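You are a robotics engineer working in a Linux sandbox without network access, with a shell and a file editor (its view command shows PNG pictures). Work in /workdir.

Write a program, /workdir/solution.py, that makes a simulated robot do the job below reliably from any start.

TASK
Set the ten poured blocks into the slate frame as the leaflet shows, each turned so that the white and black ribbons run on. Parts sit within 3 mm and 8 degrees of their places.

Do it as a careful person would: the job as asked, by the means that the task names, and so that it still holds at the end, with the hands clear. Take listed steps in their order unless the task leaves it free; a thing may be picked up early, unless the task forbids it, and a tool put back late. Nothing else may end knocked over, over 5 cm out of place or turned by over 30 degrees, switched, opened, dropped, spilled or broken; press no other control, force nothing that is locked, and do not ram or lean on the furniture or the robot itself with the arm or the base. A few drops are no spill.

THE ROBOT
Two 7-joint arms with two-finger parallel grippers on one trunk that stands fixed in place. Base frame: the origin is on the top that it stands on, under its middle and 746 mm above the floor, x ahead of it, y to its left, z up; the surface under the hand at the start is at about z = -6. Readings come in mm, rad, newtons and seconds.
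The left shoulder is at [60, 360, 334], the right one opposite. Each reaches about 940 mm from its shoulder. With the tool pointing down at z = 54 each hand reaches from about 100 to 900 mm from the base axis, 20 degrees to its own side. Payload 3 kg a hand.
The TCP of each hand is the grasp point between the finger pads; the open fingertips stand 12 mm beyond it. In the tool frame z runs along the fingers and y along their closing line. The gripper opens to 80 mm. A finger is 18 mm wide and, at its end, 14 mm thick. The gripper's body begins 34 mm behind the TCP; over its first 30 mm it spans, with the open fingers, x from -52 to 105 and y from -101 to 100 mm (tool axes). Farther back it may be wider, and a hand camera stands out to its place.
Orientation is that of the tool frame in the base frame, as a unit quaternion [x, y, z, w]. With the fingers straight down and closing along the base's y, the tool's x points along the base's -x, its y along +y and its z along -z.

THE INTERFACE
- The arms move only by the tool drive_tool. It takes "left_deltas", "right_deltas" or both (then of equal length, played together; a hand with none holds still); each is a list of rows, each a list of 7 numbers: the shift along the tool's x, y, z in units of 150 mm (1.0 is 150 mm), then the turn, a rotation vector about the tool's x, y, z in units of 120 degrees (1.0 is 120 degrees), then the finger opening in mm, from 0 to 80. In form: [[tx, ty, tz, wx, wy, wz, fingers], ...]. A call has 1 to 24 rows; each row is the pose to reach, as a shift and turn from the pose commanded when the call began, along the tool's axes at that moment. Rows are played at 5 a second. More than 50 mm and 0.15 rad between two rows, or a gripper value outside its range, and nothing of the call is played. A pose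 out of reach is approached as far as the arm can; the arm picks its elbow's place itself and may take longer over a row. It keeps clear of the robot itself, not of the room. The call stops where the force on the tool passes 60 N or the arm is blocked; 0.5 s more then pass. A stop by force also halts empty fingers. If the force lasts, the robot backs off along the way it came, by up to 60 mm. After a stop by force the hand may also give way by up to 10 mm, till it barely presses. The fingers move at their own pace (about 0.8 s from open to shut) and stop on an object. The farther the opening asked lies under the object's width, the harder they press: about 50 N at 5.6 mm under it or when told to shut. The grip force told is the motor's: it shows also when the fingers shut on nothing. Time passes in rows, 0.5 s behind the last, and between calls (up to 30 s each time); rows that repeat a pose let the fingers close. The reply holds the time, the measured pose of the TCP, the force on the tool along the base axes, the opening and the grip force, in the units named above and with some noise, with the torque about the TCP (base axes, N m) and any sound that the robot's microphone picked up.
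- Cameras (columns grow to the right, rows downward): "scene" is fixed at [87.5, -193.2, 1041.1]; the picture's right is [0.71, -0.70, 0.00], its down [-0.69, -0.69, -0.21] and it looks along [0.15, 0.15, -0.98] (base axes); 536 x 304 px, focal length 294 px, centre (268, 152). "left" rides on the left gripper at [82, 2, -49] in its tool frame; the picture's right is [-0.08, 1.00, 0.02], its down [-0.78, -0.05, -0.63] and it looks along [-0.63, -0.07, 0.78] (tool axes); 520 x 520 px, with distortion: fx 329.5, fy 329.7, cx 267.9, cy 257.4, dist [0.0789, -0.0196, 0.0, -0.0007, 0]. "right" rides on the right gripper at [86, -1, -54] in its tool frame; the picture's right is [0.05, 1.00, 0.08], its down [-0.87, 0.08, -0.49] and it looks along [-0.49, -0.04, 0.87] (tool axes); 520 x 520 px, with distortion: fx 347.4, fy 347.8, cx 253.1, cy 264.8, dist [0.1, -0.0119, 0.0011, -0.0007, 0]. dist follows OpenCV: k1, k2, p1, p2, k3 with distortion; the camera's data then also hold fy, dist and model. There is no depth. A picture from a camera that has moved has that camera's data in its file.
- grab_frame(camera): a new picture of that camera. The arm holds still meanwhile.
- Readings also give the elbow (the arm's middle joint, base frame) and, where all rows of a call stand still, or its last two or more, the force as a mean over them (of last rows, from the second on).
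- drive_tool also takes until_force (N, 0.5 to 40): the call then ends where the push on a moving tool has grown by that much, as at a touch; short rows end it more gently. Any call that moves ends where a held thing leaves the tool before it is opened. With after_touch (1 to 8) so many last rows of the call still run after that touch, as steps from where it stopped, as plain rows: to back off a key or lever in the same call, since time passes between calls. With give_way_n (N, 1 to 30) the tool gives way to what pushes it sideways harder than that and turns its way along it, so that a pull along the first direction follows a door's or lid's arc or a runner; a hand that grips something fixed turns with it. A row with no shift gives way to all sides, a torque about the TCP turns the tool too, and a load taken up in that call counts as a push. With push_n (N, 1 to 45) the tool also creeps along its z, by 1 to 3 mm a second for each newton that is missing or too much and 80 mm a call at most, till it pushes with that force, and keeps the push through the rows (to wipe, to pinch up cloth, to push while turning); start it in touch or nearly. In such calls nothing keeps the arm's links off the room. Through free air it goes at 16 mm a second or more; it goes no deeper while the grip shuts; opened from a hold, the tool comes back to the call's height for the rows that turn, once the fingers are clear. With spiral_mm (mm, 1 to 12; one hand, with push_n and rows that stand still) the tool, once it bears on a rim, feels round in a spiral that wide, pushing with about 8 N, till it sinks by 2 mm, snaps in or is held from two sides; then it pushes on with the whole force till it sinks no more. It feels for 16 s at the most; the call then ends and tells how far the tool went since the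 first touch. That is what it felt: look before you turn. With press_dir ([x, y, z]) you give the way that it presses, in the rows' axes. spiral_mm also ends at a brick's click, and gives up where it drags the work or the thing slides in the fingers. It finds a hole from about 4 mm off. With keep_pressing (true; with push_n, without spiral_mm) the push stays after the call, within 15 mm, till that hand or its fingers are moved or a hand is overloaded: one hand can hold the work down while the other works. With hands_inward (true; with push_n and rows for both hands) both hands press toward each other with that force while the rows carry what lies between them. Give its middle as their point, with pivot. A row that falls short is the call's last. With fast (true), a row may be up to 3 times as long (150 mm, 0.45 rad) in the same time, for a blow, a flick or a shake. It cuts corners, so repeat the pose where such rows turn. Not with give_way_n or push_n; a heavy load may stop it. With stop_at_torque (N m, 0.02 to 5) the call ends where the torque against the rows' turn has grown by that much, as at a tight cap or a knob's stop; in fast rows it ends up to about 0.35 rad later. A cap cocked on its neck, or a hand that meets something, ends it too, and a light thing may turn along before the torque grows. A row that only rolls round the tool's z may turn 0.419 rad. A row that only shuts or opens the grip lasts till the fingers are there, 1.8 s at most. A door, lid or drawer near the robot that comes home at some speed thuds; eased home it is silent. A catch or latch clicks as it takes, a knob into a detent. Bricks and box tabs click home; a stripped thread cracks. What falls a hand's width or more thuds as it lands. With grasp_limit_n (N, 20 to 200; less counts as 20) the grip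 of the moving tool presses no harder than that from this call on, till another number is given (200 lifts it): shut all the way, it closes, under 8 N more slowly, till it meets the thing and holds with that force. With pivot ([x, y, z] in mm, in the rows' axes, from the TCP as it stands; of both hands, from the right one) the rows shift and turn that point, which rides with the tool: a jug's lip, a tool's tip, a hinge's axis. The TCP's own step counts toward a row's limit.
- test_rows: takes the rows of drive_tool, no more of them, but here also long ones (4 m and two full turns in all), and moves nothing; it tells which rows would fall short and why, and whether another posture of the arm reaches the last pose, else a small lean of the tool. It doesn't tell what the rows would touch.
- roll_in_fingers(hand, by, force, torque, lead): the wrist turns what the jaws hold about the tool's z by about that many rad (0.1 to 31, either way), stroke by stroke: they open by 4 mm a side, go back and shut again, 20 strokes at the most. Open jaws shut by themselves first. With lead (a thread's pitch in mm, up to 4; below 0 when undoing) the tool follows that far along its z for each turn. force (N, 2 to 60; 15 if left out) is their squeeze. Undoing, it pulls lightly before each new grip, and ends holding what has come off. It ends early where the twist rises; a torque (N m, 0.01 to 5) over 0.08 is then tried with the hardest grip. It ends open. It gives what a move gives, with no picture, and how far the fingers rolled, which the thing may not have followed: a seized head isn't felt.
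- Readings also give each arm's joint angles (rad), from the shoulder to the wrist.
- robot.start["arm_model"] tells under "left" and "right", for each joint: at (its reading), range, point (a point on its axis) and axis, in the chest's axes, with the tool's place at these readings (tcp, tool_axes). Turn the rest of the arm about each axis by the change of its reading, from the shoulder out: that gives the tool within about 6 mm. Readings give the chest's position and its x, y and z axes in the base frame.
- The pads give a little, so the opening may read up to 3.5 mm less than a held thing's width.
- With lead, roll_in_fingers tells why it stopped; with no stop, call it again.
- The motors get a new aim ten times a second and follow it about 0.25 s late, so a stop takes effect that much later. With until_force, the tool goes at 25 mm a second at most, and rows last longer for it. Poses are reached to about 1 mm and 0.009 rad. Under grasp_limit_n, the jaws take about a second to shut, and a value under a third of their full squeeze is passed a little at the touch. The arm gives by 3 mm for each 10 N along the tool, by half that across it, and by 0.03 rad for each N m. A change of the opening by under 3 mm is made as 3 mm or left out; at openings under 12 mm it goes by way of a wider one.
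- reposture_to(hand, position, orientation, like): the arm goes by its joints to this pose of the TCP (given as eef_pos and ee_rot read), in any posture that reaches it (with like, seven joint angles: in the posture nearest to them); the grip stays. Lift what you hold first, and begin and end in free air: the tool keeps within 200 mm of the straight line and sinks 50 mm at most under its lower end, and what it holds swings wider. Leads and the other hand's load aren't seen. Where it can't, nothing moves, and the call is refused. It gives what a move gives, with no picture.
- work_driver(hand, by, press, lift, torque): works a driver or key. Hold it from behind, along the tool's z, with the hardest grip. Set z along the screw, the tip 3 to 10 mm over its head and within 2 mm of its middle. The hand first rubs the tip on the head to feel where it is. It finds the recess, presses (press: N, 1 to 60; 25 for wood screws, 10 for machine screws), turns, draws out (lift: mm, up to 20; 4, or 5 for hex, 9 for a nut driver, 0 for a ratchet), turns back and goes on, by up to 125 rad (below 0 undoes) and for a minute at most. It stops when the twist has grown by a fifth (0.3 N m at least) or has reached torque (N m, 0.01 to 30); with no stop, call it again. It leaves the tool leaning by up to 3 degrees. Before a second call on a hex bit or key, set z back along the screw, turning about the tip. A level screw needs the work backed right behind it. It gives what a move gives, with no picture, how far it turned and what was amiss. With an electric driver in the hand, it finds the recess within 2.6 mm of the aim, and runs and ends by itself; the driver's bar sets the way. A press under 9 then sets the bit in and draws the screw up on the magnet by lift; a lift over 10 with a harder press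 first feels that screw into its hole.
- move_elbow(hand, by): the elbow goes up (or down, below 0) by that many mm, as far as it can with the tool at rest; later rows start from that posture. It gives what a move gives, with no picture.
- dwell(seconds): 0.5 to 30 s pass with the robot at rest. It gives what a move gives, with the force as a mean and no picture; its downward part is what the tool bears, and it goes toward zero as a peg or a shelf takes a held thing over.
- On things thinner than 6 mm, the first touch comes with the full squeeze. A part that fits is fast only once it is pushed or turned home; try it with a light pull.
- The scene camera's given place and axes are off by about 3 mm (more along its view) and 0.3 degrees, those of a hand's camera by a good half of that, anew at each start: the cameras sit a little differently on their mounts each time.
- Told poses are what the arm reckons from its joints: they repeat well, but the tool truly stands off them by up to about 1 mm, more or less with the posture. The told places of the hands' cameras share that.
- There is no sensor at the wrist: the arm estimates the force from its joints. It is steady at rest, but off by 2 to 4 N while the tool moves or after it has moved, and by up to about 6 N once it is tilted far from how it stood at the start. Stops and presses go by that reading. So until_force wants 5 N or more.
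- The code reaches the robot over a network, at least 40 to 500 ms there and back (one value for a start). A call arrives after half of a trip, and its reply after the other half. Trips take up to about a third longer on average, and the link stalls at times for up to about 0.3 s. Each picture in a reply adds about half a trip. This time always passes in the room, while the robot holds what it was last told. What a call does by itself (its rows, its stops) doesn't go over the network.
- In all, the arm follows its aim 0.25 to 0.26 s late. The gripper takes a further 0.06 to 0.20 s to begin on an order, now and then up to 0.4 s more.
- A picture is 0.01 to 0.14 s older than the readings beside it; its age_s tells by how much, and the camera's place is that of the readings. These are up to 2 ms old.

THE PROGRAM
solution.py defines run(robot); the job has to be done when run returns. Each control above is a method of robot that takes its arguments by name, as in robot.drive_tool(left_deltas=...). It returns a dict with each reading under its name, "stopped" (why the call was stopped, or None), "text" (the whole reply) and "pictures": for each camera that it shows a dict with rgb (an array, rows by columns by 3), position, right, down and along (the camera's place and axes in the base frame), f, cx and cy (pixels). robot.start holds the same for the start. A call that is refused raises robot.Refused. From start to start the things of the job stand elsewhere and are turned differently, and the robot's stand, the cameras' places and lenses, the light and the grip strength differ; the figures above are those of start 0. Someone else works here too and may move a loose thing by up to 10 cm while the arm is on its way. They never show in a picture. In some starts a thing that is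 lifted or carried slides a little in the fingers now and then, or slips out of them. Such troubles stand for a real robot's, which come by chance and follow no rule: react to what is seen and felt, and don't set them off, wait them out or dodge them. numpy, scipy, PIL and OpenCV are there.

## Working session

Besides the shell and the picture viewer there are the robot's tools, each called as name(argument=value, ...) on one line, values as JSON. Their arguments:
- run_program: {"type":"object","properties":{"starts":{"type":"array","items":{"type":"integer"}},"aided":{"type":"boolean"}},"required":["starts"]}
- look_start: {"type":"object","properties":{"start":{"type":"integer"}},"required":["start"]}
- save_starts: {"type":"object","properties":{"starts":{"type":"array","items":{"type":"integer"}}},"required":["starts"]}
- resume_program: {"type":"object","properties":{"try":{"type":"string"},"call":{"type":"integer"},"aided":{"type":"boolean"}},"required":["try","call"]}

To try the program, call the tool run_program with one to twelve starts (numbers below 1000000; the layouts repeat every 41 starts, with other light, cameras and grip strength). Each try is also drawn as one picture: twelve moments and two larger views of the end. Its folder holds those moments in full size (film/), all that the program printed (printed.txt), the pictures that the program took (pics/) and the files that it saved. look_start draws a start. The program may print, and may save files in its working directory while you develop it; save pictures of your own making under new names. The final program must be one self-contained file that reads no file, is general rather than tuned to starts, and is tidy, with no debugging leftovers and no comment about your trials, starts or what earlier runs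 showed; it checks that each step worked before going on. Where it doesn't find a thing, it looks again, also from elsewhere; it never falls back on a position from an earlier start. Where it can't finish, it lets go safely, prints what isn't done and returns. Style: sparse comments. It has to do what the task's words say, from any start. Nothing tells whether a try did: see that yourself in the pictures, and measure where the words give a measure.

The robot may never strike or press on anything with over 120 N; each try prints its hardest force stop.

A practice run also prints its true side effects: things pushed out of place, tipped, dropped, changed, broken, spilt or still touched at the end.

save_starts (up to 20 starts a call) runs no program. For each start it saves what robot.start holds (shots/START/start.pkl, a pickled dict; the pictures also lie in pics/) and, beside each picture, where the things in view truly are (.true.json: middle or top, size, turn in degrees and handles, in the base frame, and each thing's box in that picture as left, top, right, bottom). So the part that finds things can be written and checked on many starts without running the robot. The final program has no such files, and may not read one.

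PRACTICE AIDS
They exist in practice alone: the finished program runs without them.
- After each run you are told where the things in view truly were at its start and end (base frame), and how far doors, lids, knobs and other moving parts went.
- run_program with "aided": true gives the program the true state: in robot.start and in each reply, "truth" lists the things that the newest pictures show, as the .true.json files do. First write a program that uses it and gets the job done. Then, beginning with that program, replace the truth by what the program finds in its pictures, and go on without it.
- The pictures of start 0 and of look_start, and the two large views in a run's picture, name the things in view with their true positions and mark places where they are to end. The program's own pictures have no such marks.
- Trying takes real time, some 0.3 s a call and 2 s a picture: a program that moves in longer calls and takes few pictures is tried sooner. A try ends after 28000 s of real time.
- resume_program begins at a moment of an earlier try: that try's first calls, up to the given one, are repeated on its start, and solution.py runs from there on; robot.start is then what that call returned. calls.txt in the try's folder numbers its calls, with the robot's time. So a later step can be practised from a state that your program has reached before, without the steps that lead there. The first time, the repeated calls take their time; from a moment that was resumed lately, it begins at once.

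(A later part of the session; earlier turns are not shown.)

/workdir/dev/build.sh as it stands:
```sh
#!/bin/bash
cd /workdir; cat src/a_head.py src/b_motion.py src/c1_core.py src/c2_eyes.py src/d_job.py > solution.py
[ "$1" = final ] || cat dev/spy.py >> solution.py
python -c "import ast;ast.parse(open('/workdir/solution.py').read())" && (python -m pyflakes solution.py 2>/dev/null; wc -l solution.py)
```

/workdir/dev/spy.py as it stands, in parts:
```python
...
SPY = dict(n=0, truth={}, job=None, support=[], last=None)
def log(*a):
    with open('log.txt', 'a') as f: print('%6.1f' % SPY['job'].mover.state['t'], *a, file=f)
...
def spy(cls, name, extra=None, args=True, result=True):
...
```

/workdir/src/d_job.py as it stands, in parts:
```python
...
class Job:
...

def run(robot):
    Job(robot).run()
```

```bash
cd /workdir; cat src/c2_eyes.py
```

```text
# ---------------------------------------------------------------- finding things

SLAB_INSIDE = np.array(list(product(np.linspace(-2.95, 2.95, 7), (-1.36, -0.6, 0.4, 1.36))))
SLAB_AROUND = pieces(ring(0, SLAB + 0.2, 0), 0.8).mean(1)[:, :2]
PANEL_EDGES = pieces(np.concatenate([ring(0, SLAB, 0), ring(BRASS_AT, BRASS, 0)]
                                    + [ring(pocket, 0.495, 0) for pocket in POCKETS]), 0.8)[..., :2]
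TOP_EDGES = pieces(np.concatenate([ring(0, SLAB, RIM), ring(BRASS_AT, BRASS, BRASS_TOP)]
                                  + [ring(pocket, POCKET, RIM) for pocket in POCKETS]), 0.35)
FOOT_EDGES = pieces(ring(0, SLAB, 0), 0.35)
FLOOR_EDGES = pieces(ring(0, POCKET, FLOOR), 0.35)
ROUNDING = 0.024  # of a block's edges
MOUNT_SPREAD, POSE_SPREAD = np.repeat([1.1, 0.002], 3), np.repeat([0.4, 0.0007], 3)

# A block's face is compared on a disc of points, which fits on it at any turn.
FACE_STEPS, FACE_YAWS = 15, np.arange(36) * np.pi / 18
DISC = np.array([(x, y) for y in range(-7, 8) for x in range(-7, 8) if x * x + y * y <= 50]) / FACE_STEPS
LEVELS = (FLOOR, RIM, FLOOR + LOW, FLOOR + TALL)  # where a block's underside can rest on the frame
SURE, LIKELY, DOUBTFUL, POSSIBLE = 0.85, 0.77, 0.68, 0.57  # likenesses of a face
TABLE_CORNERS = np.array([[-100, -600], [920, 740]])
SHADING = np.linalg.qr(np.column_stack([np.tile(np.eye(3), (len(DISC), 1)), np.repeat(DISC, 3, 0)]))[0].astype(np.float32)


def describe(faces):
    """Each face's pattern, as a unit vector free of shading in which colour counts most, and its tint."""
    faces = np.sqrt(faces + 5)
    mean = faces.mean(1)
    patterns = (faces - 0.55 * faces.mean(2, keepdims=True)).reshape(len(faces), -1)
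    patterns -= patterns @ SHADING @ SHADING.T
    return patterns / (np.linalg.norm(patterns, axis=1, keepdims=True) + 1e-3), mean / mean.mean(1, keepdims=True) - 1


def block_edges(height, eye):
    """The pieces of a rounded block's outline and creases that show from the eye, in its own axes."""
    inner = np.array([0.5, 0.5, height / 2]) - ROUNDING
    top, bottom = ring(0, inner[:2], inner[2]), ring(0, inner[:2], -inner[2])
    edges = pieces(np.concatenate([top, bottom, np.stack([bottom[:, 0], top[:, 0]], 1)]), 0.2)
    middles = edges.mean(1)
    normals = np.sign(middles) * np.isclose(np.abs(middles), inner)
    facing = normals * (eye - middles)
    sides = (facing > 0).sum(1, keepdims=True)
    outward = normals * np.where(sides == 2, 1, np.abs(facing).sum(1, keepdims=True) - np.abs(facing))
    return (edges + ROUNDING * (outward / np.linalg.norm(outward, axis=1, keepdims=True))[:, None])[sides[:, 0] > 0]


def on_leaflet(points, leaflets, table):
    """Where points of the view from above lie, for one leaflet (x, y, yaw, width) or an array of them."""
    x, y, yaw, width = np.moveaxis(leaflets, -1, 0)[..., None]
    side, up = (PANEL_AT + PANEL_UNIT * points).T
    side, back, up = side * width, up * width * np.cos(LEAFLET_SLOPE), up * width * np.sin(LEAFLET_SLOPE)
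    return np.stack([x + side * np.cos(yaw) - back * np.sin(yaw), y + side * np.sin(yaw) + back * np.cos(yaw), table + up], -1)


def on_frame(points, frames, table):
    """Where points of the frame's top lie, for an array of frames (x, y, yaw, block width)."""
    x, y, yaw, unit = np.moveaxis(frames, -1, 0)[..., None]
    side, back = points[:, 0] * unit, points[:, 1] * unit
    return np.stack([x + side * np.cos(yaw) - back * np.sin(yaw), y + side * np.sin(yaw) + back * np.cos(yaw),
                     table + RIM * unit + 0 * side], -1)


def find_slabs(views, cues, place, size, yaws, hidden):
    """Likely places (x, y, yaw, size) of a dark slab on light ground. place(points, places) lays its points out."""
    points = np.vstack([SLAB_INSIDE, SLAB_AROUND])
    pattern = np.r_[-np.ones(len(SLAB_INSIDE)), np.ones(len(SLAB_AROUND))].astype(np.float32)
    images = [[cv2.GaussianBlur(cue, None, 1.5) for cue in cues(*cv2.split(view.log))] for view in views]

    def rate(middles):
        places = middles.copy()
        places[:, :2] = 2 * middles[:, :2] - place(np.zeros((1, 2)), middles)[:, 0, :2]
        laid, total = place(points, places), 0
        for view, layers in zip(views, images):
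            pixels = view.project(laid)
            seen = view.shows(pixels)
            count = seen.sum(1, keepdims=True) + 1e-3
            wanted, *shown = (seen * (values - (seen * values).sum(1, keepdims=True) / count)
                              for values in [pattern] + [remap(layer, pixels) for layer in layers])
            for values in shown:
                likeness = (values * wanted).sum(1) / np.sqrt(((values ** 2).sum(1) + 0.1) * ((wanted ** 2).sum(1) + 1))
                total = total + np.maximum(likeness - 0.2, 0) ** 2 * seen.mean(1) ** 2
        return total, places

    grid = np.array(list(product(np.arange(100, 900, 15.0), np.arange(-600, 700, 15.0), [0], [size])))
    spots = np.column_stack([grid[:, :2], np.full(len(grid), place(np.zeros((1, 2)), grid[:1])[0, 0, 2])])
    darker = np.zeros(len(grid), bool)
    for view, layers in zip(views, images):
        contrast = cv2.blur(sum(layers), (151, 151)) - cv2.blur(sum(layers), (31, 31))
        darker |= (remap(contrast, view.project(spots)) > 0.06) & ~hidden(view, spots)
    if not darker.any():
        return []
    middles = np.concatenate([grid[darker] + [0, 0, yaw, 0] for yaw in yaws])
    scores = np.concatenate([rate(part)[0] for part in np.array_split(middles, len(middles) // 2000 + 1)])
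    random, found = np.random.default_rng(0), []
    for _ in range(6):
        best = middles[scores.argmax()]
        scores[np.linalg.norm(middles[:, :2] - best[:2], axis=1) < 45] = 0
        for share in (1, 0.6, 0.3, 0.15):
            trials = np.vstack([best, best + random.normal(0, share, (250, 4)) * [8, 8, 0.1, 0.05 * size]])
            trials[:, 3] = np.clip(trials[:, 3], 0.85 * size, 1.15 * size)
            rated, places = rate(trials)
            best = trials[rated.argmax()]
        found.append(places[rated.argmax()])
    return found


class Load:
    """A block in a hand, with its middle and axes in the tool's axes."""

    def __init__(self, scene, hand, k, grip, pose):
        self.hand, self.k, self.grip, self.source = hand, k, grip, scene.blocks[k]
        tool = tool_axes(pose)
        self.centre = (scene.block_box(k)[0] - pose[:3]) @ tool * [1, 0, 1]
        self.axes = tool.T @ turn(pose[3] - grip.side * np.pi / 2)

    def pose(self, scene, place):
        """The tool's pose that puts the block level at that place."""
        pose = pose_of(scene.block_box(self.k, place)[0], turn(place[3]) @ self.axes.T)
        pose[:3] -= tool_axes(pose) @ self.centre
        return pose


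class Eyes:
    """Measures the scene in the pictures of the hands' cameras."""

    def __init__(self, robot, scene):
        self.robot, self.scene = robot, scene
        self.mounts = {hand: np.zeros(6) for hand in HANDS}
        self.patterns = self.tints = None
        self.certainty = np.zeros(10)

    def take(self, hand, state):
        return View(self.robot.grab_frame(camera=hand)["pictures"][hand], hand, state, self.mounts[hand])

    def focus(self, hand, distance):
        """A point in the tool's axes that shows near the picture's middle, on the side away from the fingers."""
        start = self.robot.start
        camera = start["pictures"][hand]
        aim = np.array(camera["along"]) - 0.12 * np.array(camera["down"])
        point = camera["position"] + distance * aim / np.linalg.norm(aim)
        return Rotation.from_quat(start[hand + "_ee_rot"]).inv().apply(point - start[hand + "_eef_pos"])

    def behind_leaflet(self, view, points):
        if self.scene.leaflet is None:
            return np.zeros(points.shape[:-1], bool)
        x, y, yaw, width = self.scene.leaflet
        axes = Rotation.from_euler("xz", [LEAFLET_SLOPE, yaw]).as_matrix()
        half = np.array([0.5, 0.37, 0.005]) * width
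        return behind_box(points, view.eye, [x, y, self.scene.table] + axes[:, 1] * half[1], half, axes)

    def hidden(self, view, points, without=()):
        covered = ~view.shows(view.project(points)) | self.behind_leaflet(view, points)
        for k in self.scene.blocks.keys() - set(without):
            centre, half, yaw = self.scene.block_box(k)
            covered |= behind_box(points, view.eye, centre, half + 2, turn(yaw))
        return covered

    # ---- the leaflet

    def fit_leaflet(self, views, guess, spread):
        def lay(leaflet):
            return on_leaflet(PANEL_EDGES.reshape(-1, 2), leaflet[:4], self.scene.table + leaflet[4]).reshape(-1, 2, 3)

        guess = np.append(guess, 0)
        front = turn(guess[2]) @ [0, -np.sin(LEAFLET_SLOPE), np.cos(LEAFLET_SLOPE)]
        sight = [view.eye - lay(guess)[0, 0] for view in views]
        views = [view for view, way in zip(views, sight) if way @ front > 0.3 * np.linalg.norm(way)]
        seen = [view.shows(view.project(lay(guess))).all(1) for view in views]
        if sum(part.mean() for part in seen) < 0.6:
            return guess, 0.0
        return fit_edges(views, lambda leaflet: [view.project(lay(leaflet)[part]) for view, part in zip(views, seen)],
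                         guess, spread, 3000, 10)

    def find_leaflet(self, views):
        table = self.scene.table
        guesses = find_slabs(views, lambda r, g, b: [np.minimum(r, np.minimum(g, b))],
                             lambda points, places: on_leaflet(points, places, table), 420, np.arange(-3.4, 0.3, 0.2), self.hidden)
        fits = [self.fit_leaflet(views, guess, np.array([3, 3, 0.04, 8, 3])) for guess in guesses]
        leaflet, support = max(fits, key=lambda fit: fit[1], default=(None, 0))
        if support > 0.45:
            self.scene.leaflet = leaflet[:4]
        return support > 0.45

    def read_leaflet(self, view):
        """Cuts each block's face out of the leaflet's view from above, and turns it all ways round."""
        spread = np.array([4, 4, 0.03, 8, 0.7])
        leaflet, _ = self.fit_leaflet([view], self.scene.leaflet, 1.5 * spread)
        leaflet, support = self.fit_leaflet([view], leaflet[:4], spread)
        disc = np.concatenate([DISC @ turn(yaw)[:2, :2] for yaw in FACE_YAWS])
        pixels = view.project(np.array([on_leaflet(pocket + disc, leaflet[:4], self.scene.table + leaflet[4]) for pocket in POCKETS]))
        if support < 0.5 or not view.shows(pixels).all():
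            return False
        step = np.median(np.linalg.norm(np.diff(pixels[0], axis=0), axis=1))
        faces = remap(cv2.GaussianBlur(view.rgb, None, 0.4 * step), pixels).reshape(-1, len(DISC), 3)
        self.patterns, self.tints = (part.reshape(10, len(FACE_YAWS), -1) for part in describe(faces))
        self.scene.leaflet = leaflet[:4]
        return True

    # ---- the frame, as x, y, z, yaw and a block's width

    def known_frame(self):
        x, y, yaw = self.scene.frame
        return np.array([x, y, self.scene.table, yaw, self.scene.unit])

    def adopt_frame(self, frame):
        self.scene.table, self.scene.unit = frame[2], frame[4]
        self.scene.move_frame(frame[[0, 1, 3]])

    @staticmethod
    def lay(edges, frame):
        return edges @ turn(frame[3]).T * frame[4] + frame[:3]

    def frame_edges(self, view, frame):
        """The visible pieces of the frame's edges, in its own axes."""
        eye = (view.eye - frame[:3]) @ turn(frame[3]) / frame[4]
        foot = ~behind_box(FOOT_EDGES, eye, np.array([0, 0, RIM / 2]), np.append(SLAB - 0.005, RIM / 2), np.eye(3)).any(1)
        edges = [TOP_EDGES, FOOT_EDGES[foot]]
        for pocket in np.column_stack([POCKETS, np.zeros(10)]):
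            at_rim = FLOOR_EDGES + (eye - pocket - FLOOR_EDGES) * (RIM - FLOOR) / (eye[2] - FLOOR)
            edges.append(pocket + FLOOR_EDGES[np.abs(at_rim[..., :2]).max((1, 2)) < POCKET - 0.03])
        edges = halves(np.concatenate(edges)) if eye[2] < 4.5 else np.concatenate(edges)
        covered = self.hidden(view, self.lay(edges, frame), self.scene.seated)
        for k in self.scene.seated:
            half = np.array([1, 1, HEIGHTS[k]]) / 2
            covered |= behind_box(edges, eye, np.append(POCKETS[k], FLOOR + half[2]), half + 0.035, np.eye(3))
        return edges[~covered.any(1)]

    def shows_frame_well(self, view):
        edges = self.frame_edges(view, self.known_frame())
        lengthwise = np.abs(edges[:, 1, 0] - edges[:, 0, 0]) > 0.01
        return min(lengthwise.sum(), (~lengthwise).sum()) >= 14

    def fit_frame(self, views, guess, spread, tries, reach):
        edges = [self.frame_edges(view, guess) for view in views]
        if sum(map(len, edges)) < 25:
            return guess, 0.0
        return fit_edges(views, lambda frame: [view.project(self.lay(part, frame)) for view, part in zip(views, edges)],
                         guess, spread, tries, reach)

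    def track_frame(self, views):
        """Measures the frame anew near its known place."""
        known = self.known_frame()
        frame, support = self.fit_frame(views, known, np.array([1.2, 1.2, 0.7, 0.008, 0]), 800, 8)
        far, far_support = self.fit_frame(views, known, np.array([3.5, 3.5, 0.7, 0.025, 0]), 5000, 26)
        if far_support > support + 0.08:
            frame, support = self.fit_frame(views, far, np.array([1, 1, 0.5, 0.008, 0]), 0, 4)
        if support > 0.55:
            self.adopt_frame(frame)
        return support > 0.55

    def find_frame(self, views):
        scene = self.scene
        guesses = find_slabs(views, lambda r, g, b: [r, r - b], lambda points, places: on_frame(points, places, scene.table),
                             scene.unit, np.arange(0, np.pi, 0.2), self.hidden)
        guesses = [np.array([x, y, scene.table, yaw + way_round, unit if scene.frame is None else scene.unit])
                   for x, y, yaw, unit in guesses[:4] for way_round in (0, np.pi)]
        spread = np.array([3, 3, 3, 0.03, 1] if scene.frame is None else [4, 4, 0.7, 0.04, 0])
        if scene.frame is not None:
            guesses.append(self.known_frame())
        for view in views if scene.seated else []:
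            for _, k, place in self.sightings(view, scene.seated, TABLE_CORNERS, FLOOR)[:3]:
                guesses.append(np.r_[place[:3] - turn(place[3]) @ [*POCKETS[k], FLOOR] * scene.unit, place[3], scene.unit])
        fits = [self.fit_frame(views, guess, spread, 1500, 8) for guess in guesses]
        if not fits:
            return False
        frame, support = self.unslipped(views, *max(fits, key=lambda fit: fit[1]), spread)
        if support > 0.6:
            self.adopt_frame(frame)
        return support > 0.6

    def unslipped(self, views, frame, support, spread):
        """The pockets also fit a column or a row off, or turned end for end: picks the best of these."""
        fits = [(frame, support)]
        for column, row, flipped in product(range(-2, 3), (-1, 0, 1), (0, 1)):
            shift = turn(frame[3]) @ [column * PITCH, row * PITCH + flipped * POCKETS[:2, 1].sum(), 0] * frame[4]
            fits.append(self.fit_frame(views, frame + np.r_[shift, flipped * np.pi, 0], spread, 0, 4))
        return self.fit_frame(views, max(fits, key=lambda fit: fit[1])[0], spread, 500, 6)

    def calibrate(self, views):
        """Fits the frame's place and size together with both cameras' mounts."""
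        frame, sights = self.known_frame(), []
        for view in views:
            edges = self.frame_edges(view, frame)
            if len(edges) < 70:
                continue
            near, _ = self.fit_frame([view], frame, np.array([3, 3, 4, 0.015, 0]), 3000, 14)
            laid = self.lay(edges, near)
            mount, support = fit_edges([view], lambda mount: [view.project(laid, mount)], view.mount, 2 * MOUNT_SPREAD)
            if support > 0.7:
                points = edges[::len(edges) // 20, 0]
                sights.append((view, points, view.project(self.lay(points, near), mount)))
        if len(sights) < 5:
            return False
        guess = np.r_[frame, np.zeros(12 + 6 * len(sights))]
        spread = np.r_[10, 10, 10, 0.1, 3, MOUNT_SPREAD, MOUNT_SPREAD, np.tile(POSE_SPREAD, len(sights))]

        def misses(change):
            values = guess + change * spread
            mounts = dict(zip(HANDS, values[5:17].reshape(2, 6)))
            return np.concatenate([change] + [(view.project(self.lay(points, values), mounts[view.hand] + slack) - pixels).ravel() / 0.15
                                              for (view, points, pixels), slack in zip(sights, values[17:].reshape(-1, 6))])

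        values = guess + least_squares(misses, np.zeros(len(guess)), loss="soft_l1", f_scale=2).x * spread
        self.adopt_frame(values[:5])
        for mount, value in zip(self.mounts.values(), values[5:17].reshape(2, 6)):
            mount[:] = value
        return True

    # ---- the blocks

    def sightings(self, view, ks, region, level):
        """(likeness, number, place) wherever the faces of these blocks may show in a region; best first."""
        scene, found = self.scene, []
        step, underside = scene.unit / FACE_STEPS, scene.table + level * scene.unit
        columns, rows = np.int32((region[1] - region[0]) / step)
        offsets = np.int32(np.round(DISC * FACE_STEPS))
        disc = np.zeros((FACE_STEPS, FACE_STEPS), np.uint8)
        disc[tuple((offsets + FACE_STEPS // 2).T)] = 1
        for height in {HEIGHTS[k] for k in ks}:
            origin = np.append(region[0], underside + height * scene.unit)
            image, valid = view.flatten(origin, np.array([step, 0, 0]), np.array([0, step, 0]), columns, rows)
            detail = cv2.blur(np.abs(image - cv2.blur(image, (7, 7))).mean(-1), (9, 9)) / cv2.blur(image.mean(-1) + 10, (9, 9))
            y, x = np.nonzero(cv2.erode(np.uint8(valid), disc, borderValue=0) & (detail > 0.03))
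            spots = origin + np.column_stack([x, y, 0 * x]) * step
            sight = view.eye - spots
            usable = (sight[:, 2] > 0.35 * np.linalg.norm(sight, axis=1)) & ~self.behind_leaflet(view, spots)
            x, y, spots = x[usable], y[usable], spots[usable]
            if not len(x):
                continue
            patterns, tints = describe(image[y[:, None] + offsets[:, 1], x[:, None] + offsets[:, 0]])
            for k in (k for k in ks if HEIGHTS[k] == height):
                likeness, tint = patterns @ self.patterns[k].T, self.tints[k, 0]
                best = likeness.max(1) * np.clip(0.7 + tints @ tint / (tint @ tint), 0, 1)
                yaws = FACE_YAWS[likeness.argmax(1)]
                for _ in range(2):
                    i = best.argmax()
                    found.append((best[i], k, np.r_[spots[i, :2], underside, yaws[i]]))
                    best[np.linalg.norm(spots - spots[i], axis=1) < scene.unit] = -1
        return sorted((sighting for sighting in found if sighting[0] > POSSIBLE), key=lambda sighting: -sighting[0])

    def fit_block(self, view, k, centre, axes, ways, spread, tries, reach, without=()):
        """Fits block k, shifting it along and turning it about the ways. Returns its middle, axes and support."""
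        unit = self.scene.unit
        slab, slab_half, slab_yaw = self.scene.frame_box()
        for tries, reach in ((tries, reach), (0, 4)):
            edges = block_edges(HEIGHTS[k], (view.eye - centre) @ axes / unit) * unit
            laid = edges @ axes.T + centre
            covered = self.hidden(view, laid, [k, *without])
            covered |= behind_box(laid, view.eye, slab, slab_half + [0, 0, 0.5], turn(slab_yaw))
            shown = edges[~covered.any(1)]
            if len(shown) < 10:
                return centre, axes, 0.0

            def moved(change):
                return centre + ways @ change[:3], Rotation.from_rotvec(ways @ change[3:]).as_matrix() @ axes

            def outline(change):
                middle, turned = moved(change)
                return [view.project(shown @ turned.T + middle)]

            change, support = fit_edges([view], outline, np.zeros(6), np.array(spread), tries, reach)
            centre, axes = moved(change)
        return centre, axes, support

    def settle(self, view, k, place):
        """A resting block's place by its edges, and their support. On the frame it may lie aslant."""
        centre, half, yaw = self.scene.block_box(k, place)
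        rivals = [j for j, held in self.scene.blocks.items() if is_near(place, held, 0.8 * self.scene.unit)]
        reach = int(np.clip(2200 / np.linalg.norm(view.eye - centre), 5, 18))
        best = self.fit_block(view, k, centre, turn(yaw), np.eye(3), (2, 2, 0.8, 0.003, 0.003, 0.07), 1500, reach, rivals)
        if place[2] > self.scene.table + 5 and best[2] < 0.65:
            aslant = self.fit_block(view, k, centre, turn(yaw), np.eye(3), (3, 3, 3, 0.12, 0.12, 0.07), 12000, 2 * reach, rivals)
            best = aslant if aslant[2] > best[2] + 0.12 else best
        centre, axes, support = best
        return np.r_[centre - [0, 0, half[2]], np.arctan2(axes[1, 0], axes[0, 0])], support

    def all_sightings(self, views, on_frame_too):
        scene, sightings = self.scene, []
        round_frame = scene.frame[:2] + np.array([[-4.2], [4.2]]) * scene.unit
        searches = [(TABLE_CORNERS, 0)] + [(round_frame, level) for level in LEVELS if on_frame_too]
        for view, search in product(views, searches):
            sightings += [(*sighting, view) for sighting in self.sightings(view, range(10), *search)]
        return sorted(sightings, key=lambda sighting: -sighting[0])

    def can_rest(self, place):
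        centre, half, yaw = self.scene.frame_box()
        off_frame = box_distance(np.append(place[:2], centre[2]), centre, half + [0, 0, 1e3], yaw) / self.scene.unit
        return off_frame < 0.45 if place[2] > self.scene.table else off_frame > 0.3

    def find_blocks(self, views, on_frame_too=False):
        """Notes where the loose blocks lie. Returns the places of all blocks that show, and where missing ones may be."""
        scene, sightings = self.scene, self.all_sightings(views, on_frame_too)
        seen, claimed, doubtful, apart = {}, [], [], 0.8 * scene.unit
        for likeness, k, place, view in sightings:
            if k in seen or any(is_near(place, taken, apart) for taken in claimed):
                continue
            holders = [j for j, held in scene.blocks.items() if is_near(place, held, apart)]
            expected = k in holders and is_near(place, scene.blocks[k], apart, 0.3)
            to_beat = max([LIKELY] + [self.certainty[j] for j in [k, *holders] if j in scene.blocks])
            if expected or likeness > min(SURE, to_beat):
                alike = [spot for rating, j, spot, source in sightings if j == k and source is view
                         and rating > likeness - 0.1 and is_near(place, spot, 1.2 * scene.unit, 0.3)]
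                fits = [self.settle(view, k, spot) for spot in alike if self.can_rest(spot)]
                fitted, support = max(fits, key=lambda fit: fit[1], default=(place, 0))
                if support > 0.4:
                    seen[k] = fitted
                    self.certainty[k] = max(likeness, expected * self.certainty[k])
                    claimed += alike
                    continue
            if k not in scene.blocks and likeness > (SURE if holders else DOUBTFUL):
                doubtful.append(place)
        for j in scene.blocks.keys() - seen.keys() - scene.seated:
            if any(is_near(place, scene.blocks[j], apart) for place in seen.values()):
                scene.forget(j)
        scene.blocks.update({k: seen[k] for k in seen.keys() - scene.seated})
        return seen, [place for place in doubtful if not any(is_near(place, taken, apart) for taken in claimed)]

    def locate_block(self, view, k):
        """Measures a block from close by, by its edges alone where a glare hides its face."""
        scene = self.scene
        seen, _ = self.find_blocks([view], scene.blocks[k][2] > scene.table + 5)
        if k in seen or k not in scene.blocks:
            return k in seen
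        place, support = self.settle(view, k, scene.blocks[k])
        if support > 0.45:
            scene.blocks[k] = place
        return support > 0.45

    def locate_load(self, view, load):
        """Measures how the block sits in the fingers, where it may have slid."""
        guess = view.unmasked(), load.k, view.tcp + view.tool @ load.centre, view.tool @ load.axes, view.tool
        best = self.fit_block(*guess, (0.8, 0.8, 0.8, 0.008, 0.012, 0.01), 1500, 10)
        slid = self.fit_block(*guess, (3.5, 0.8, 3.5, 0.008, 0.09, 0.01), 12000, 40)
        centre, axes, support = slid if slid[2] > best[2] + 0.08 else best
        if support > 0.38:
            load.centre, load.axes = (centre - view.tcp) @ view.tool, view.tool.T @ axes
            underside = centre - [0, 0, HEIGHTS[load.k] * self.scene.unit / 2]
            self.scene.blocks[load.k] = np.append(underside, np.arctan2(axes[1, 0], axes[0, 0]))
        return support > 0.38
```

```bash
cd /workdir; ls runs/015_start33 | head -20; cat runs/015_start33/printed.txt; head -c 1500 runs/015_start33/calls.txt; cat dev/rep.py
```

```text
calls.txt
film
film.png
log.txt
pics
printed.txt
solution.py
v000.pkl
v001.pkl
v002.pkl
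v003.pkl
v004.pkl
v005.pkl
v006.pkl
v007.pkl
v008.pkl
v009.pkl
v010.pkl
v011.pkl
v012.pkl
Setback: the right hand fell short: stopped in row 7 (right hand): the held thing left the tool; the commanded pose is now the measured one
All ten blocks sit in the frame as the leaflet shows.
t 481 cpu 25 pics 54
1 1.2 s drive_tool
2 2.5 s drive_tool
3 2.6 s test_rows
4 5.0 s drive_tool
5 5.1 s test_rows
6 7.6 s drive_tool
7 7.7 s grab_frame
8 7.9 s grab_frame
9 10.0 s reposture_to
10 10.1 s grab_frame
11 10.2 s grab_frame
12 12.0 s test_rows
13 16.3 s drive_tool
14 16.4 s grab_frame
15 16.6 s test_rows
16 19.1 s drive_tool
17 19.2 s grab_frame
18 19.4 s test_rows
19 23.2 s drive_tool
20 23.2 s grab_frame
21 23.4 s test_rows
22 25.2 s drive_tool
23 25.3 s grab_frame
24 28.0 s reposture_to
25 28.2 s test_rows
26 31.2 s drive_tool
27 31.2 s grab_frame
28 31.4 s test_rows
29 34.4 s drive_tool
30 34.5 s grab_frame
31 34.7 s test_rows
32 37.7 s drive_tool
33 37.8 s grab_frame
34 38.0 s test_rows
35 41.1 s drive_tool
36 41.2 s grab_frame
37 43.1 s test_rows
38 45.6 s drive_tool
39 45.7 s grab_frame
40 48.9 s test_rows
41 52.6 s drive_tool
42 52.7 s grab_frame
43 55.8 s reposture_to
44 57.7 s test_rows
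45 60.7 s drive_tool
46 60.8 s grab_frame
47 62.1 s drive_tool
48 64.5 s drive_tool
49 66.8 s drive_tool
50 68.2 s drive_tool
51 68.3 s test_rows
52 71.5 s drive_tool
53 71.6 s grab_frame
54 72.5 s drive_tool
55 76.5 s drive_tool
56 77.6 s drive_tool
57 78.8 s drive_tool
58 81.5 s reposture_to
59 81.9 s test_rows
60 82.0 s test_rows
61 86.2 s drive_tool
62 86.2 s grab_frame
63 87.6 s drive_tool
64 89.2 s drive_tool
65 91.0 s drive_tool
66 92.4 s drive_tool
67 92.7 s test_rows
68 96.3 s drive_tool
69 99.9 s drive_tool
70 100.0 s grab_frame
71 101.4 s drive_tool
72 102.2 s drive_tool
73 102.9 s """summary of runs: python dev/rep.py 015"""
import sys,glob,re
for d in sorted(sum([glob.glob(f'/workdir/runs/{a}*') for a in sys.argv[1:]],[])):
    try: L=open(d+'/log.txt').read().split('\n')
    except Exception as e: print(d,e); continue
    ph=[float(l.split('-> ')[1].split()[0]) for l in L if l[7:17]=='press_home']
    first=[l for l in L if ' agreed ' in l]
    print('==',d.split('/')[-1],'first',first[0].split()[0] if first else None,'press',' '.join('%.1f'%p for p in ph),'relays',sum(l[7:12]=='lower' for l in L))
    for l in L:
        if '!!' in l: print('  ',l.split('|')[0][:150])
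        elif re.search(r' (miss|force) ',l[:14]) or ('-> False' in l and ' find_blocks' not in l): print('  ',l[:210])
```

```bash
cd /workdir; sed -n 290,345p src/d_job.py; python - <<'E'
s=open('dev/spy.py').read()
s=s.replace('''def run(robot):
    SPY['job'] = J = Job(robot); t0''','''class Tap:
    def __init__(self, robot): self._r, self._n = robot, 0
    def __getattr__(self, name):
        f = getattr(self._r, name)
        if name in ('start', 'Refused') or not callable(f): return f
        def g(**kw):
            self._n += 1
            r = f(**kw)
            if name not in ('grab_frame', 'test_rows'):
                chain = '<'.join(sys._getframe(i).f_code.co_name for i in range(1, 6) if sys._getframe(i).f_code.co_name not in ('g',))
                with open('all.txt', 'a') as o: print(self._n, name, chain, r['text'].replace('\\n', ' ; '), file=o)
                if r['stopped'] and 'until_force' not in kw or 'sound' in r['text'] or 'heard' in r['text']:
                    log('STOP', self._n, name, chain, r['stopped'], [l for l in r['text'].split('\\n') if 'sound' in l or 'heard' in l])
            return r
        return g
def run(robot):
    SPY['job'] = J = Job(Tap(robot)); t0''')
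open('dev/spy.py','w').write(s)
s=open('dev/rep.py').read()
s=s.replace("r' (miss|force) '","r' (miss|force|STOP) '")
open('dev/rep.py','w').write(s)
E
dev/build.sh
```

```text
                    cost += 30 * self.failures[k, hand, grip.side]
                    options.append(Transfer(cost, hand, grip, opening, slanted, fetch, routes[0], place))
        return sorted(options, key=lambda option: option.cost)

    def direct(self, k):
        options = []
        for leans, detours in (((0,), 3), ((0, 0.15, -0.15, 0.3), 10)):
            grips = [Grip(side, lean, 0, False) for side in range(4) for lean in leans]
            options += self.transfers(k, grips, [self.scene.seat(k)], detours)
            if any(option.cost < 80 for option in options):
                break
        return sorted(options, key=lambda option: option.cost)

    def free_spots(self, k):
        """Clear places amid the things on the table, best first."""
        scene = self.scene
        hull = cv2.convexHull(np.float32(self.on_table))
        grid = np.array([[x, y, scene.table + 5] for x in range(100, 800, 20) for y in range(-500, 640, 20)
                         if cv2.pointPolygonTest(hull, (x, y), True) > 15])
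        room = np.min([box_distance(grid, *box) for box in scene.boxes(k)] + [scene.leaflet_distance(grid) - 50], 0)
        reach = np.array([np.linalg.norm(grid[:, :2] - arm.base, axis=1) for arm in self.mover.arms.values()])
        awkward = (np.maximum(310 - reach, 0) + np.maximum(reach - 720, 0)).sum(0) + np.maximum(230 - grid[:, 0], 0)
        way = sum(np.linalg.norm(grid[:, :2] - end[:2], axis=1) for end in (scene.blocks[k], scene.seat(k)))
        cost = awkward + 0.1 * way + 3 * np.maximum(80 - room, 0)
        spots = []
        for i in np.argsort(cost):
            if room[i] > 0.75 * scene.unit + 15 and all(np.linalg.norm(grid[i, :2] - spot) > 100 for spot in spots):
                spots.append(grid[i, :2])
        return spots[:6]

    def relays(self, k):
        """Ways to set block k down on a free spot, from which it can then go to its pocket."""
        scene, source = self.scene, self.scene.blocks[k]
        grips = [Grip(side, lean, shift, deep) for side in range(4) for deep in {True, source[2] < scene.table + 5}
                 for lean in (0, 0.25, -0.2, 0.5, -0.35, 0.7, -0.45, 0.85) for shift in (0, -7, 7, -14, 14)]
        for spot in self.free_spots(k):
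            places = [np.r_[spot, scene.table, scene.frame[2] + i * np.pi / 2] for i in range(4)]
            for option in self.transfers(k, grips, places, 8)[:6]:
                scene.blocks[k] = option.place
                leads_on = self.direct(k)
                scene.blocks[k] = source
                if leads_on:
                    yield option

    def agreed(self, options):
        """The first option whose whole way the robot agrees to."""
        for option, _ in zip(options, range(12)):
            if self.mover.allowed(option.hand, [*option.fetch.waypoints, option.fetch.waypoints[2], *option.carry.waypoints]):
                return option
        return None

    # ---- handling

    def pick(self, k, option):
        """Returns False, with empty hands, if the block lies so differently that it needs a new plan."""
        scene, mover, hand, grip = self.scene, self.mover, option.hand, option.grip
1617 solution.py
```

run_program(starts=[24], aided=true)

```text
start 24: the program ran to its end; ended at 437 s after 297 calls; force stops 2, the hardest at 91 N; side effects: none; picture: runs/016_start24/film.png
truly, at the start (base frame, mm): slate frame middle [238.0, -71.0, 6.0], turned 177.0 degrees; low purple block middle [325.0, 64.0, 6.0], turned 134.0 degrees; tall purple block middle [438.0, 153.0, 13.0], turned 171.0 degrees; tall blue block middle [292.0, -207.0, 13.0], turned -48.0 degrees; low blue block middle [495.0, 227.0, 6.0], turned 146.0 degrees; low green block middle [180.0, 173.0, 6.0], turned 123.0 degrees; tall green block middle [199.0, -190.0, 13.0], turned -51.0 degrees; tall yellow block middle [321.0, -378.0, 13.0], turned 33.0 degrees; low yellow block middle [184.0, -273.0, 6.0], turned 88.0 degrees; low red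 block middle [347.0, -266.0, 6.0], turned -132.0 degrees; tall red block middle [277.0, 310.0, 13.0], turned -162.0 degrees; leaflet middle [599.0, -158.0, 126.0], turned -93.0 degrees
truly, at the end (base frame, mm): slate frame middle [239.0, -71.0, 6.0], turned 177.0 degrees; low purple block middle [340.0, -107.0, 16.0], turned 177.0 degrees; tall purple block middle [342.0, -56.0, 23.0], turned 177.0 degrees; tall blue block middle [289.0, -105.0, 23.0], turned 177.0 degrees; low blue block middle [291.0, -54.0, 16.0], turned 177.0 degrees; low green block middle [238.0, -102.0, 16.0], turned 177.0 degrees; tall green block middle [240.0, -52.0, 23.0], turned 177.0 degrees; tall yellow block middle [186.0, -100.0, 23.0], turned 178.0 degrees; low yellow block middle [189.0, -49.0, 16.0], turned 178.0 degrees; low red block middle [135.0, -98.0, 16.0], turned 177.0 degrees; tall red block middle [138.0, -46.0, 23.0], turned 177.0 degrees
Setback: block 2 does not sit right
All ten blocks sit in the frame as the leaflet shows.
t 436 cpu 25 pics 56
```

```bash
cd /workdir; python dev/rep.py 016; grep -n "stopped" runs/016_start24/all.txt | cut -c1-520 | head -60
```

```text
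== 016_start24 first 53.5 press 5.4 0.6 1.1 1.2 1.7 2.1 0.3 5.9 -0.3 0.2 0.3 1.1 relays 1
    211.0 miss right drive move [324.49  64.16  69.57   0.75   0.  ] [-3.59  2.44  2.33 -0.08  0.19] [ 0.36  0.44  0.59  2.36 -0.54  0.47  0.65] [1.0, 1.4, -1.2]
    212.2 miss right drive move [324.49  64.16  69.57   0.75   0.  ] [-2.69  2.84  2.13 -0.23  0.05] [ 0.36  0.45  0.59  2.36 -0.55  0.46  0.65] [0.6, 1.5, -1.7]
    382.9 !! confirm block 2 does not sit right 
    392.0 pick [2 T(15 right [1, 0, 0, False] 58 False)] -> False  
    402.9 miss right drive move [436.82 153.05  80.92  -0.21   0.  ] [-3.62 -0.95 -3.62  0.24  0.54] [ 0.43  0.72  0.54  1.85 -0.53  0.73  1.47] [-0.5, 2.4, -1.1]
    404.1 miss right drive move [436.82 153.05  80.92  -0.21   0.  ] [-3.62 -0.75 -3.52  0.35  0.33] [ 0.43  0.71  0.54  1.85 -0.53  0.72  1.47] [0.3, 1.8, -1.3]
26:54 drive_tool drive<drive<press_home t: 72.5 ; left_eef_pos: [134.4, -97.3, 32.5] ; left_ee_rot: [1.0, -0.02, 0.007, 0.001] ; left_contact_force: [-0.4, 2.4, 0.3] ; left_moment: [-0.32, -0.19, 0.14] ; left_opening: 42.6 ; left_finger_force: 47.5 ; left_joint angles: [0.794, 0.487, 0.499, 2.438, -0.754, 0.353, -1.218] ; left_elbow: [179.9, 181.0, 579.2] ; right_eef_pos: [342.3, -462.7, 522.0] ; right_ee_rot: [0.205, 0.955, 0.032, -0.214] ; right_contact_force: [-0.3, -2.2, 1.7] ; right_moment: [0.16, 0.11, -0.17]
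27:55 drive_tool drive<drive<press_home t: 73.6 ; left_eef_pos: [134.3, -97.8, 32.3] ; left_ee_rot: [1.0, -0.02, 0.007, 0.001] ; left_contact_force: [-0.8, 2.3, -0.1] ; left_moment: [-0.25, -0.28, 0.15] ; left_opening: 42.6 ; left_finger_force: 46.7 ; left_joint angles: [0.796, 0.489, 0.497, 2.436, -0.754, 0.353, -1.218] ; left_elbow: [180.9, 180.9, 579.0] ; right_eef_pos: [342.3, -462.7, 522.0] ; right_ee_rot: [0.205, 0.955, 0.032, -0.214] ; right_contact_force: [-0.4, -2.2, 1.8] ; right_moment: [0.16, 0.1, -0.18]
32:61 drive_tool drive<drive<press_home t: 80.2 ; left_eef_pos: [134.1, -97.9, 27.7] ; left_ee_rot: [1.0, -0.021, 0.008, -0.002] ; left_contact_force: [-0.9, 2.4, 2.5] ; left_moment: [-0.13, 0.15, 0.09] ; left_opening: 42.6 ; left_finger_force: 46.7 ; left_joint angles: [0.801, 0.503, 0.49, 2.426, -0.771, 0.358, -1.204] ; left_elbow: [182.0, 178.0, 575.9] ; right_eef_pos: [342.3, -462.8, 522.1] ; right_ee_rot: [0.205, 0.955, 0.032, -0.214] ; right_contact_force: [-0.4, -1.9, 1.7] ; right_moment: [0.13, 0.1, -0.17] 
44:78 drive_tool drive<drive<lower t: 106.6 ; left_eef_pos: [342.0, 257.2, 521.8] ; left_ee_rot: [0.136, 0.966, 0.044, -0.214] ; left_contact_force: [-1.3, 0.5, -0.6] ; left_moment: [-0.09, -0.04, -0.04] ; left_opening: 50.7 ; left_finger_force: 0.1 ; left_joint angles: [0.337, -0.48, 0.009, 2.019, 0.003, 2.042, 0.066] ; left_elbow: [-9.2, 383.1, 652.0] ; right_eef_pos: [361.1, -267.7, 16.9] ; right_ee_rot: [-0.632, 0.657, -0.283, -0.298] ; right_contact_force: [-0.8, 1.8, -1.4] ; right_moment: [-0.15, 0.08, -0.04]
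58:96 drive_tool drive<drive<press_home t: 133.2 ; left_eef_pos: [187.9, -48.9, 27.3] ; left_ee_rot: [1.0, -0.017, 0.002, 0.0] ; left_contact_force: [-2.0, 0.7, 1.0] ; left_moment: [-0.22, -0.29, 0.24] ; left_opening: 42.6 ; left_finger_force: 47.5 ; left_joint angles: [0.824, 0.41, 0.325, 2.559, -0.606, 0.23, -1.461] ; left_elbow: [175.2, 196.9, 592.9] ; right_eef_pos: [341.7, -462.8, 522.2] ; right_ee_rot: [0.201, 0.955, 0.031, -0.217] ; right_contact_force: [2.1, -1.5, -1.6] ; right_moment: [0.19, 0.22, -0.08] ;
72:115 drive_tool drive<drive<press_home t: 161.6 ; left_eef_pos: [342.7, 256.9, 521.8] ; left_ee_rot: [0.136, 0.966, 0.045, -0.215] ; left_contact_force: [-0.7, 0.8, 1.6] ; left_moment: [-0.04, -0.17, 0.24] ; left_opening: 50.7 ; left_finger_force: 0.0 ; left_joint angles: [0.337, -0.476, 0.009, 2.018, 0.003, 2.044, 0.065] ; left_elbow: [-8.0, 383.1, 653.0] ; right_eef_pos: [237.3, -100.9, 30.1] ; right_ee_rot: [-0.68, 0.718, -0.105, -0.107] ; right_contact_force: [0.0, 1.8, -0.3] ; right_moment: [-0.14, -0.06, -0
73:116 drive_tool drive<drive<press_home t: 162.8 ; left_eef_pos: [342.8, 256.9, 521.8] ; left_ee_rot: [0.136, 0.966, 0.045, -0.215] ; left_contact_force: [0.0, 1.0, 1.5] ; left_moment: [-0.08, -0.08, 0.22] ; left_opening: 50.7 ; left_finger_force: 0.0 ; left_joint angles: [0.337, -0.476, 0.009, 2.018, 0.003, 2.044, 0.065] ; left_elbow: [-8.0, 383.1, 653.0] ; right_eef_pos: [237.5, -100.8, 29.7] ; right_ee_rot: [-0.681, 0.717, -0.102, -0.108] ; right_contact_force: [0.1, 1.6, -3.0] ; right_moment: [-0.22, -0.01, 0.
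89:139 drive_tool drive<drive<press_home t: 197.7 ; left_eef_pos: [342.2, 256.9, 521.7] ; left_ee_rot: [0.135, 0.966, 0.046, -0.214] ; left_contact_force: [-1.4, 0.7, -0.3] ; left_moment: [-0.2, -0.22, 0.12] ; left_opening: 79.8 ; left_finger_force: 0.0 ; left_joint angles: [0.351, -0.478, 0.0, 2.019, 0.0, 2.042, 0.072] ; left_elbow: [-8.0, 385.1, 653.1] ; right_eef_pos: [290.3, -53.7, 27.8] ; right_ee_rot: [1.0, -0.027, 0.008, -0.001] ; right_contact_force: [-1.1, 1.1, -1.4] ; right_moment: [-0.07, -0.08, 0.03] ; 
90:140 drive_tool drive<drive<press_home t: 198.8 ; left_eef_pos: [342.2, 256.9, 521.7] ; left_ee_rot: [0.135, 0.966, 0.046, -0.214] ; left_contact_force: [-1.2, 0.8, -0.3] ; left_moment: [-0.22, -0.2, 0.11] ; left_opening: 79.8 ; left_finger_force: 0.1 ; left_joint angles: [0.351, -0.478, 0.0, 2.019, 0.0, 2.042, 0.072] ; left_elbow: [-8.0, 385.1, 653.1] ; right_eef_pos: [290.5, -53.8, 27.8] ; right_ee_rot: [1.0, -0.028, 0.005, -0.001] ; right_contact_force: [-1.0, 0.5, -0.8] ; right_moment: [-0.11, 0.0, -0.06] ; r
106:161 drive_tool drive<drive<press_home t: 227.4 ; left_eef_pos: [342.2, 257.0, 521.7] ; left_ee_rot: [0.135, 0.966, 0.046, -0.214] ; left_contact_force: [-1.9, 1.1, 0.7] ; left_moment: [-0.15, -0.28, 0.02] ; left_opening: 79.8 ; left_finger_force: 0.1 ; left_joint angles: [0.351, -0.478, 0.0, 2.019, 0.0, 2.042, 0.072] ; left_elbow: [-8.0, 385.1, 653.1] ; right_eef_pos: [340.2, -105.5, 27.8] ; right_ee_rot: [-0.69, 0.724, -0.001, -0.001] ; right_contact_force: [-0.6, 0.3, -2.6] ; right_moment: [-0.22, -0.15, 0.02
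107:162 drive_tool drive<drive<press_home t: 228.6 ; left_eef_pos: [342.2, 257.0, 521.7] ; left_ee_rot: [0.135, 0.966, 0.046, -0.214] ; left_contact_force: [-1.7, 1.2, 0.6] ; left_moment: [-0.15, -0.3, 0.0] ; left_opening: 79.8 ; left_finger_force: 0.1 ; left_joint angles: [0.351, -0.478, 0.0, 2.019, 0.0, 2.042, 0.072] ; left_elbow: [-8.0, 385.1, 653.1] ; right_eef_pos: [340.1, -105.6, 28.0] ; right_ee_rot: [-0.69, 0.724, -0.001, -0.001] ; right_contact_force: [-0.8, 0.4, -2.6] ; right_moment: [-0.15, -0.06, -0.01]
122:183 drive_tool drive<drive<press_home t: 259.0 ; left_eef_pos: [342.2, 257.0, 521.7] ; left_ee_rot: [0.135, 0.966, 0.046, -0.214] ; left_contact_force: [-1.7, 2.4, 0.7] ; left_moment: [-0.4, -0.12, 0.05] ; left_opening: 79.8 ; left_finger_force: 0.1 ; left_joint angles: [0.349, -0.478, 0.0, 2.019, 0.0, 2.042, 0.072] ; left_elbow: [-8.0, 385.1, 653.1] ; right_eef_pos: [136.3, -46.4, 39.3] ; right_ee_rot: [0.996, -0.025, 0.085, 0.003] ; right_contact_force: [0.2, 1.5, -1.0] ; right_moment: [-0.26, 0.08, 0.11] ; r
137:203 drive_tool drive<drive<press_home t: 291.6 ; left_eef_pos: [186.8, -101.2, 43.6] ; left_ee_rot: [-0.692, 0.722, -0.002, 0.003] ; left_contact_force: [-2.2, 0.9, 0.7] ; left_moment: [-0.16, -0.25, 0.27] ; left_opening: 42.9 ; left_finger_force: 46.9 ; left_joint angles: [0.241, 0.719, 0.934, 2.349, -1.122, 0.635, -2.688] ; left_elbow: [282.0, 237.1, 539.9] ; right_eef_pos: [341.7, -462.7, 522.4] ; right_ee_rot: [0.203, 0.955, 0.031, -0.216] ; right_contact_force: [1.1, 0.0, 0.2] ; right_moment: [-0.05, 0.23,
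138:204 drive_tool drive<drive<press_home t: 292.7 ; left_eef_pos: [186.6, -101.1, 43.3] ; left_ee_rot: [-0.692, 0.722, 0.001, -0.003] ; left_contact_force: [-0.5, 2.5, 1.5] ; left_moment: [-0.26, -0.17, 0.22] ; left_opening: 42.9 ; left_finger_force: 46.6 ; left_joint angles: [0.234, 0.724, 0.935, 2.351, -1.119, 0.628, -2.697] ; left_elbow: [284.0, 237.9, 538.1] ; right_eef_pos: [341.7, -462.7, 522.4] ; right_ee_rot: [0.203, 0.955, 0.031, -0.216] ; right_contact_force: [1.5, 0.1, 0.0] ; right_moment: [-0.06, 0.28,
143:210 drive_tool drive<drive<press_home t: 299.5 ; left_eef_pos: [186.1, -100.2, 37.5] ; left_ee_rot: [-0.692, 0.722, 0.0, 0.0] ; left_contact_force: [-0.7, 2.6, 2.5] ; left_moment: [-0.31, -0.15, 0.28] ; left_opening: 42.9 ; left_finger_force: 47.2 ; left_joint angles: [0.253, 0.73, 0.915, 2.346, -1.133, 0.623, -2.684] ; left_elbow: [284.0, 233.9, 536.1] ; right_eef_pos: [341.7, -462.7, 522.4] ; right_ee_rot: [0.203, 0.955, 0.031, -0.216] ; right_contact_force: [1.5, 0.1, 0.2] ; right_moment: [-0.05, 0.28, 0.01]
159:232 drive_tool drive<drive<press_home t: 339.5 ; left_eef_pos: [240.1, -50.9, 38.0] ; left_ee_rot: [-0.69, 0.724, -0.002, -0.004] ; left_contact_force: [-1.0, 3.6, 1.0] ; left_moment: [-0.34, -0.08, 0.08] ; left_opening: 42.9 ; left_finger_force: 46.9 ; left_joint angles: [0.295, 0.529, 0.709, 2.466, -0.939, 0.41, -2.936] ; left_elbow: [249.0, 247.1, 574.9] ; right_eef_pos: [341.9, -462.8, 522.3] ; right_ee_rot: [0.203, 0.955, 0.031, -0.216] ; right_contact_force: [0.7, 0.4, 0.3] ; right_moment: [-0.16, 0.08, 0
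173:251 drive_tool drive<drive<press_home t: 371.1 ; left_eef_pos: [288.3, -105.6, 38.8] ; left_ee_rot: [1.0, -0.022, 0.005, -0.002] ; left_contact_force: [-1.8, 2.9, 1.7] ; left_moment: [-0.28, 0.03, 0.11] ; left_opening: 42.9 ; left_finger_force: 46.9 ; left_joint angles: [0.346, 0.642, 0.689, 2.244, -0.862, 0.538, -1.471] ; left_elbow: [268.2, 229.0, 549.0] ; right_eef_pos: [341.9, -462.8, 522.3] ; right_ee_rot: [0.203, 0.955, 0.031, -0.216] ; right_contact_force: [1.1, 0.8, 0.3] ; right_moment: [-0.25, 0.13, 0.
195:288 drive_tool drive<drive<press_home t: 421.9 ; left_eef_pos: [342.1, 257.2, 521.9] ; left_ee_rot: [0.136, 0.967, 0.044, -0.213] ; left_contact_force: [-1.1, 1.9, -0.5] ; left_moment: [-0.25, -0.06, 0.08] ; left_opening: 79.8 ; left_finger_force: 0.1 ; left_joint angles: [0.325, -0.48, 0.017, 2.019, 0.007, 2.04, 0.061] ; left_elbow: [-9.1, 381.8, 651.9] ; right_eef_pos: [342.0, -56.3, 38.4] ; right_ee_rot: [0.021, 1.0, 0.001, 0.006] ; right_contact_force: [0.5, 0.4, -2.9] ; right_moment: [-0.15, 0.05, 0.01] ; 
```

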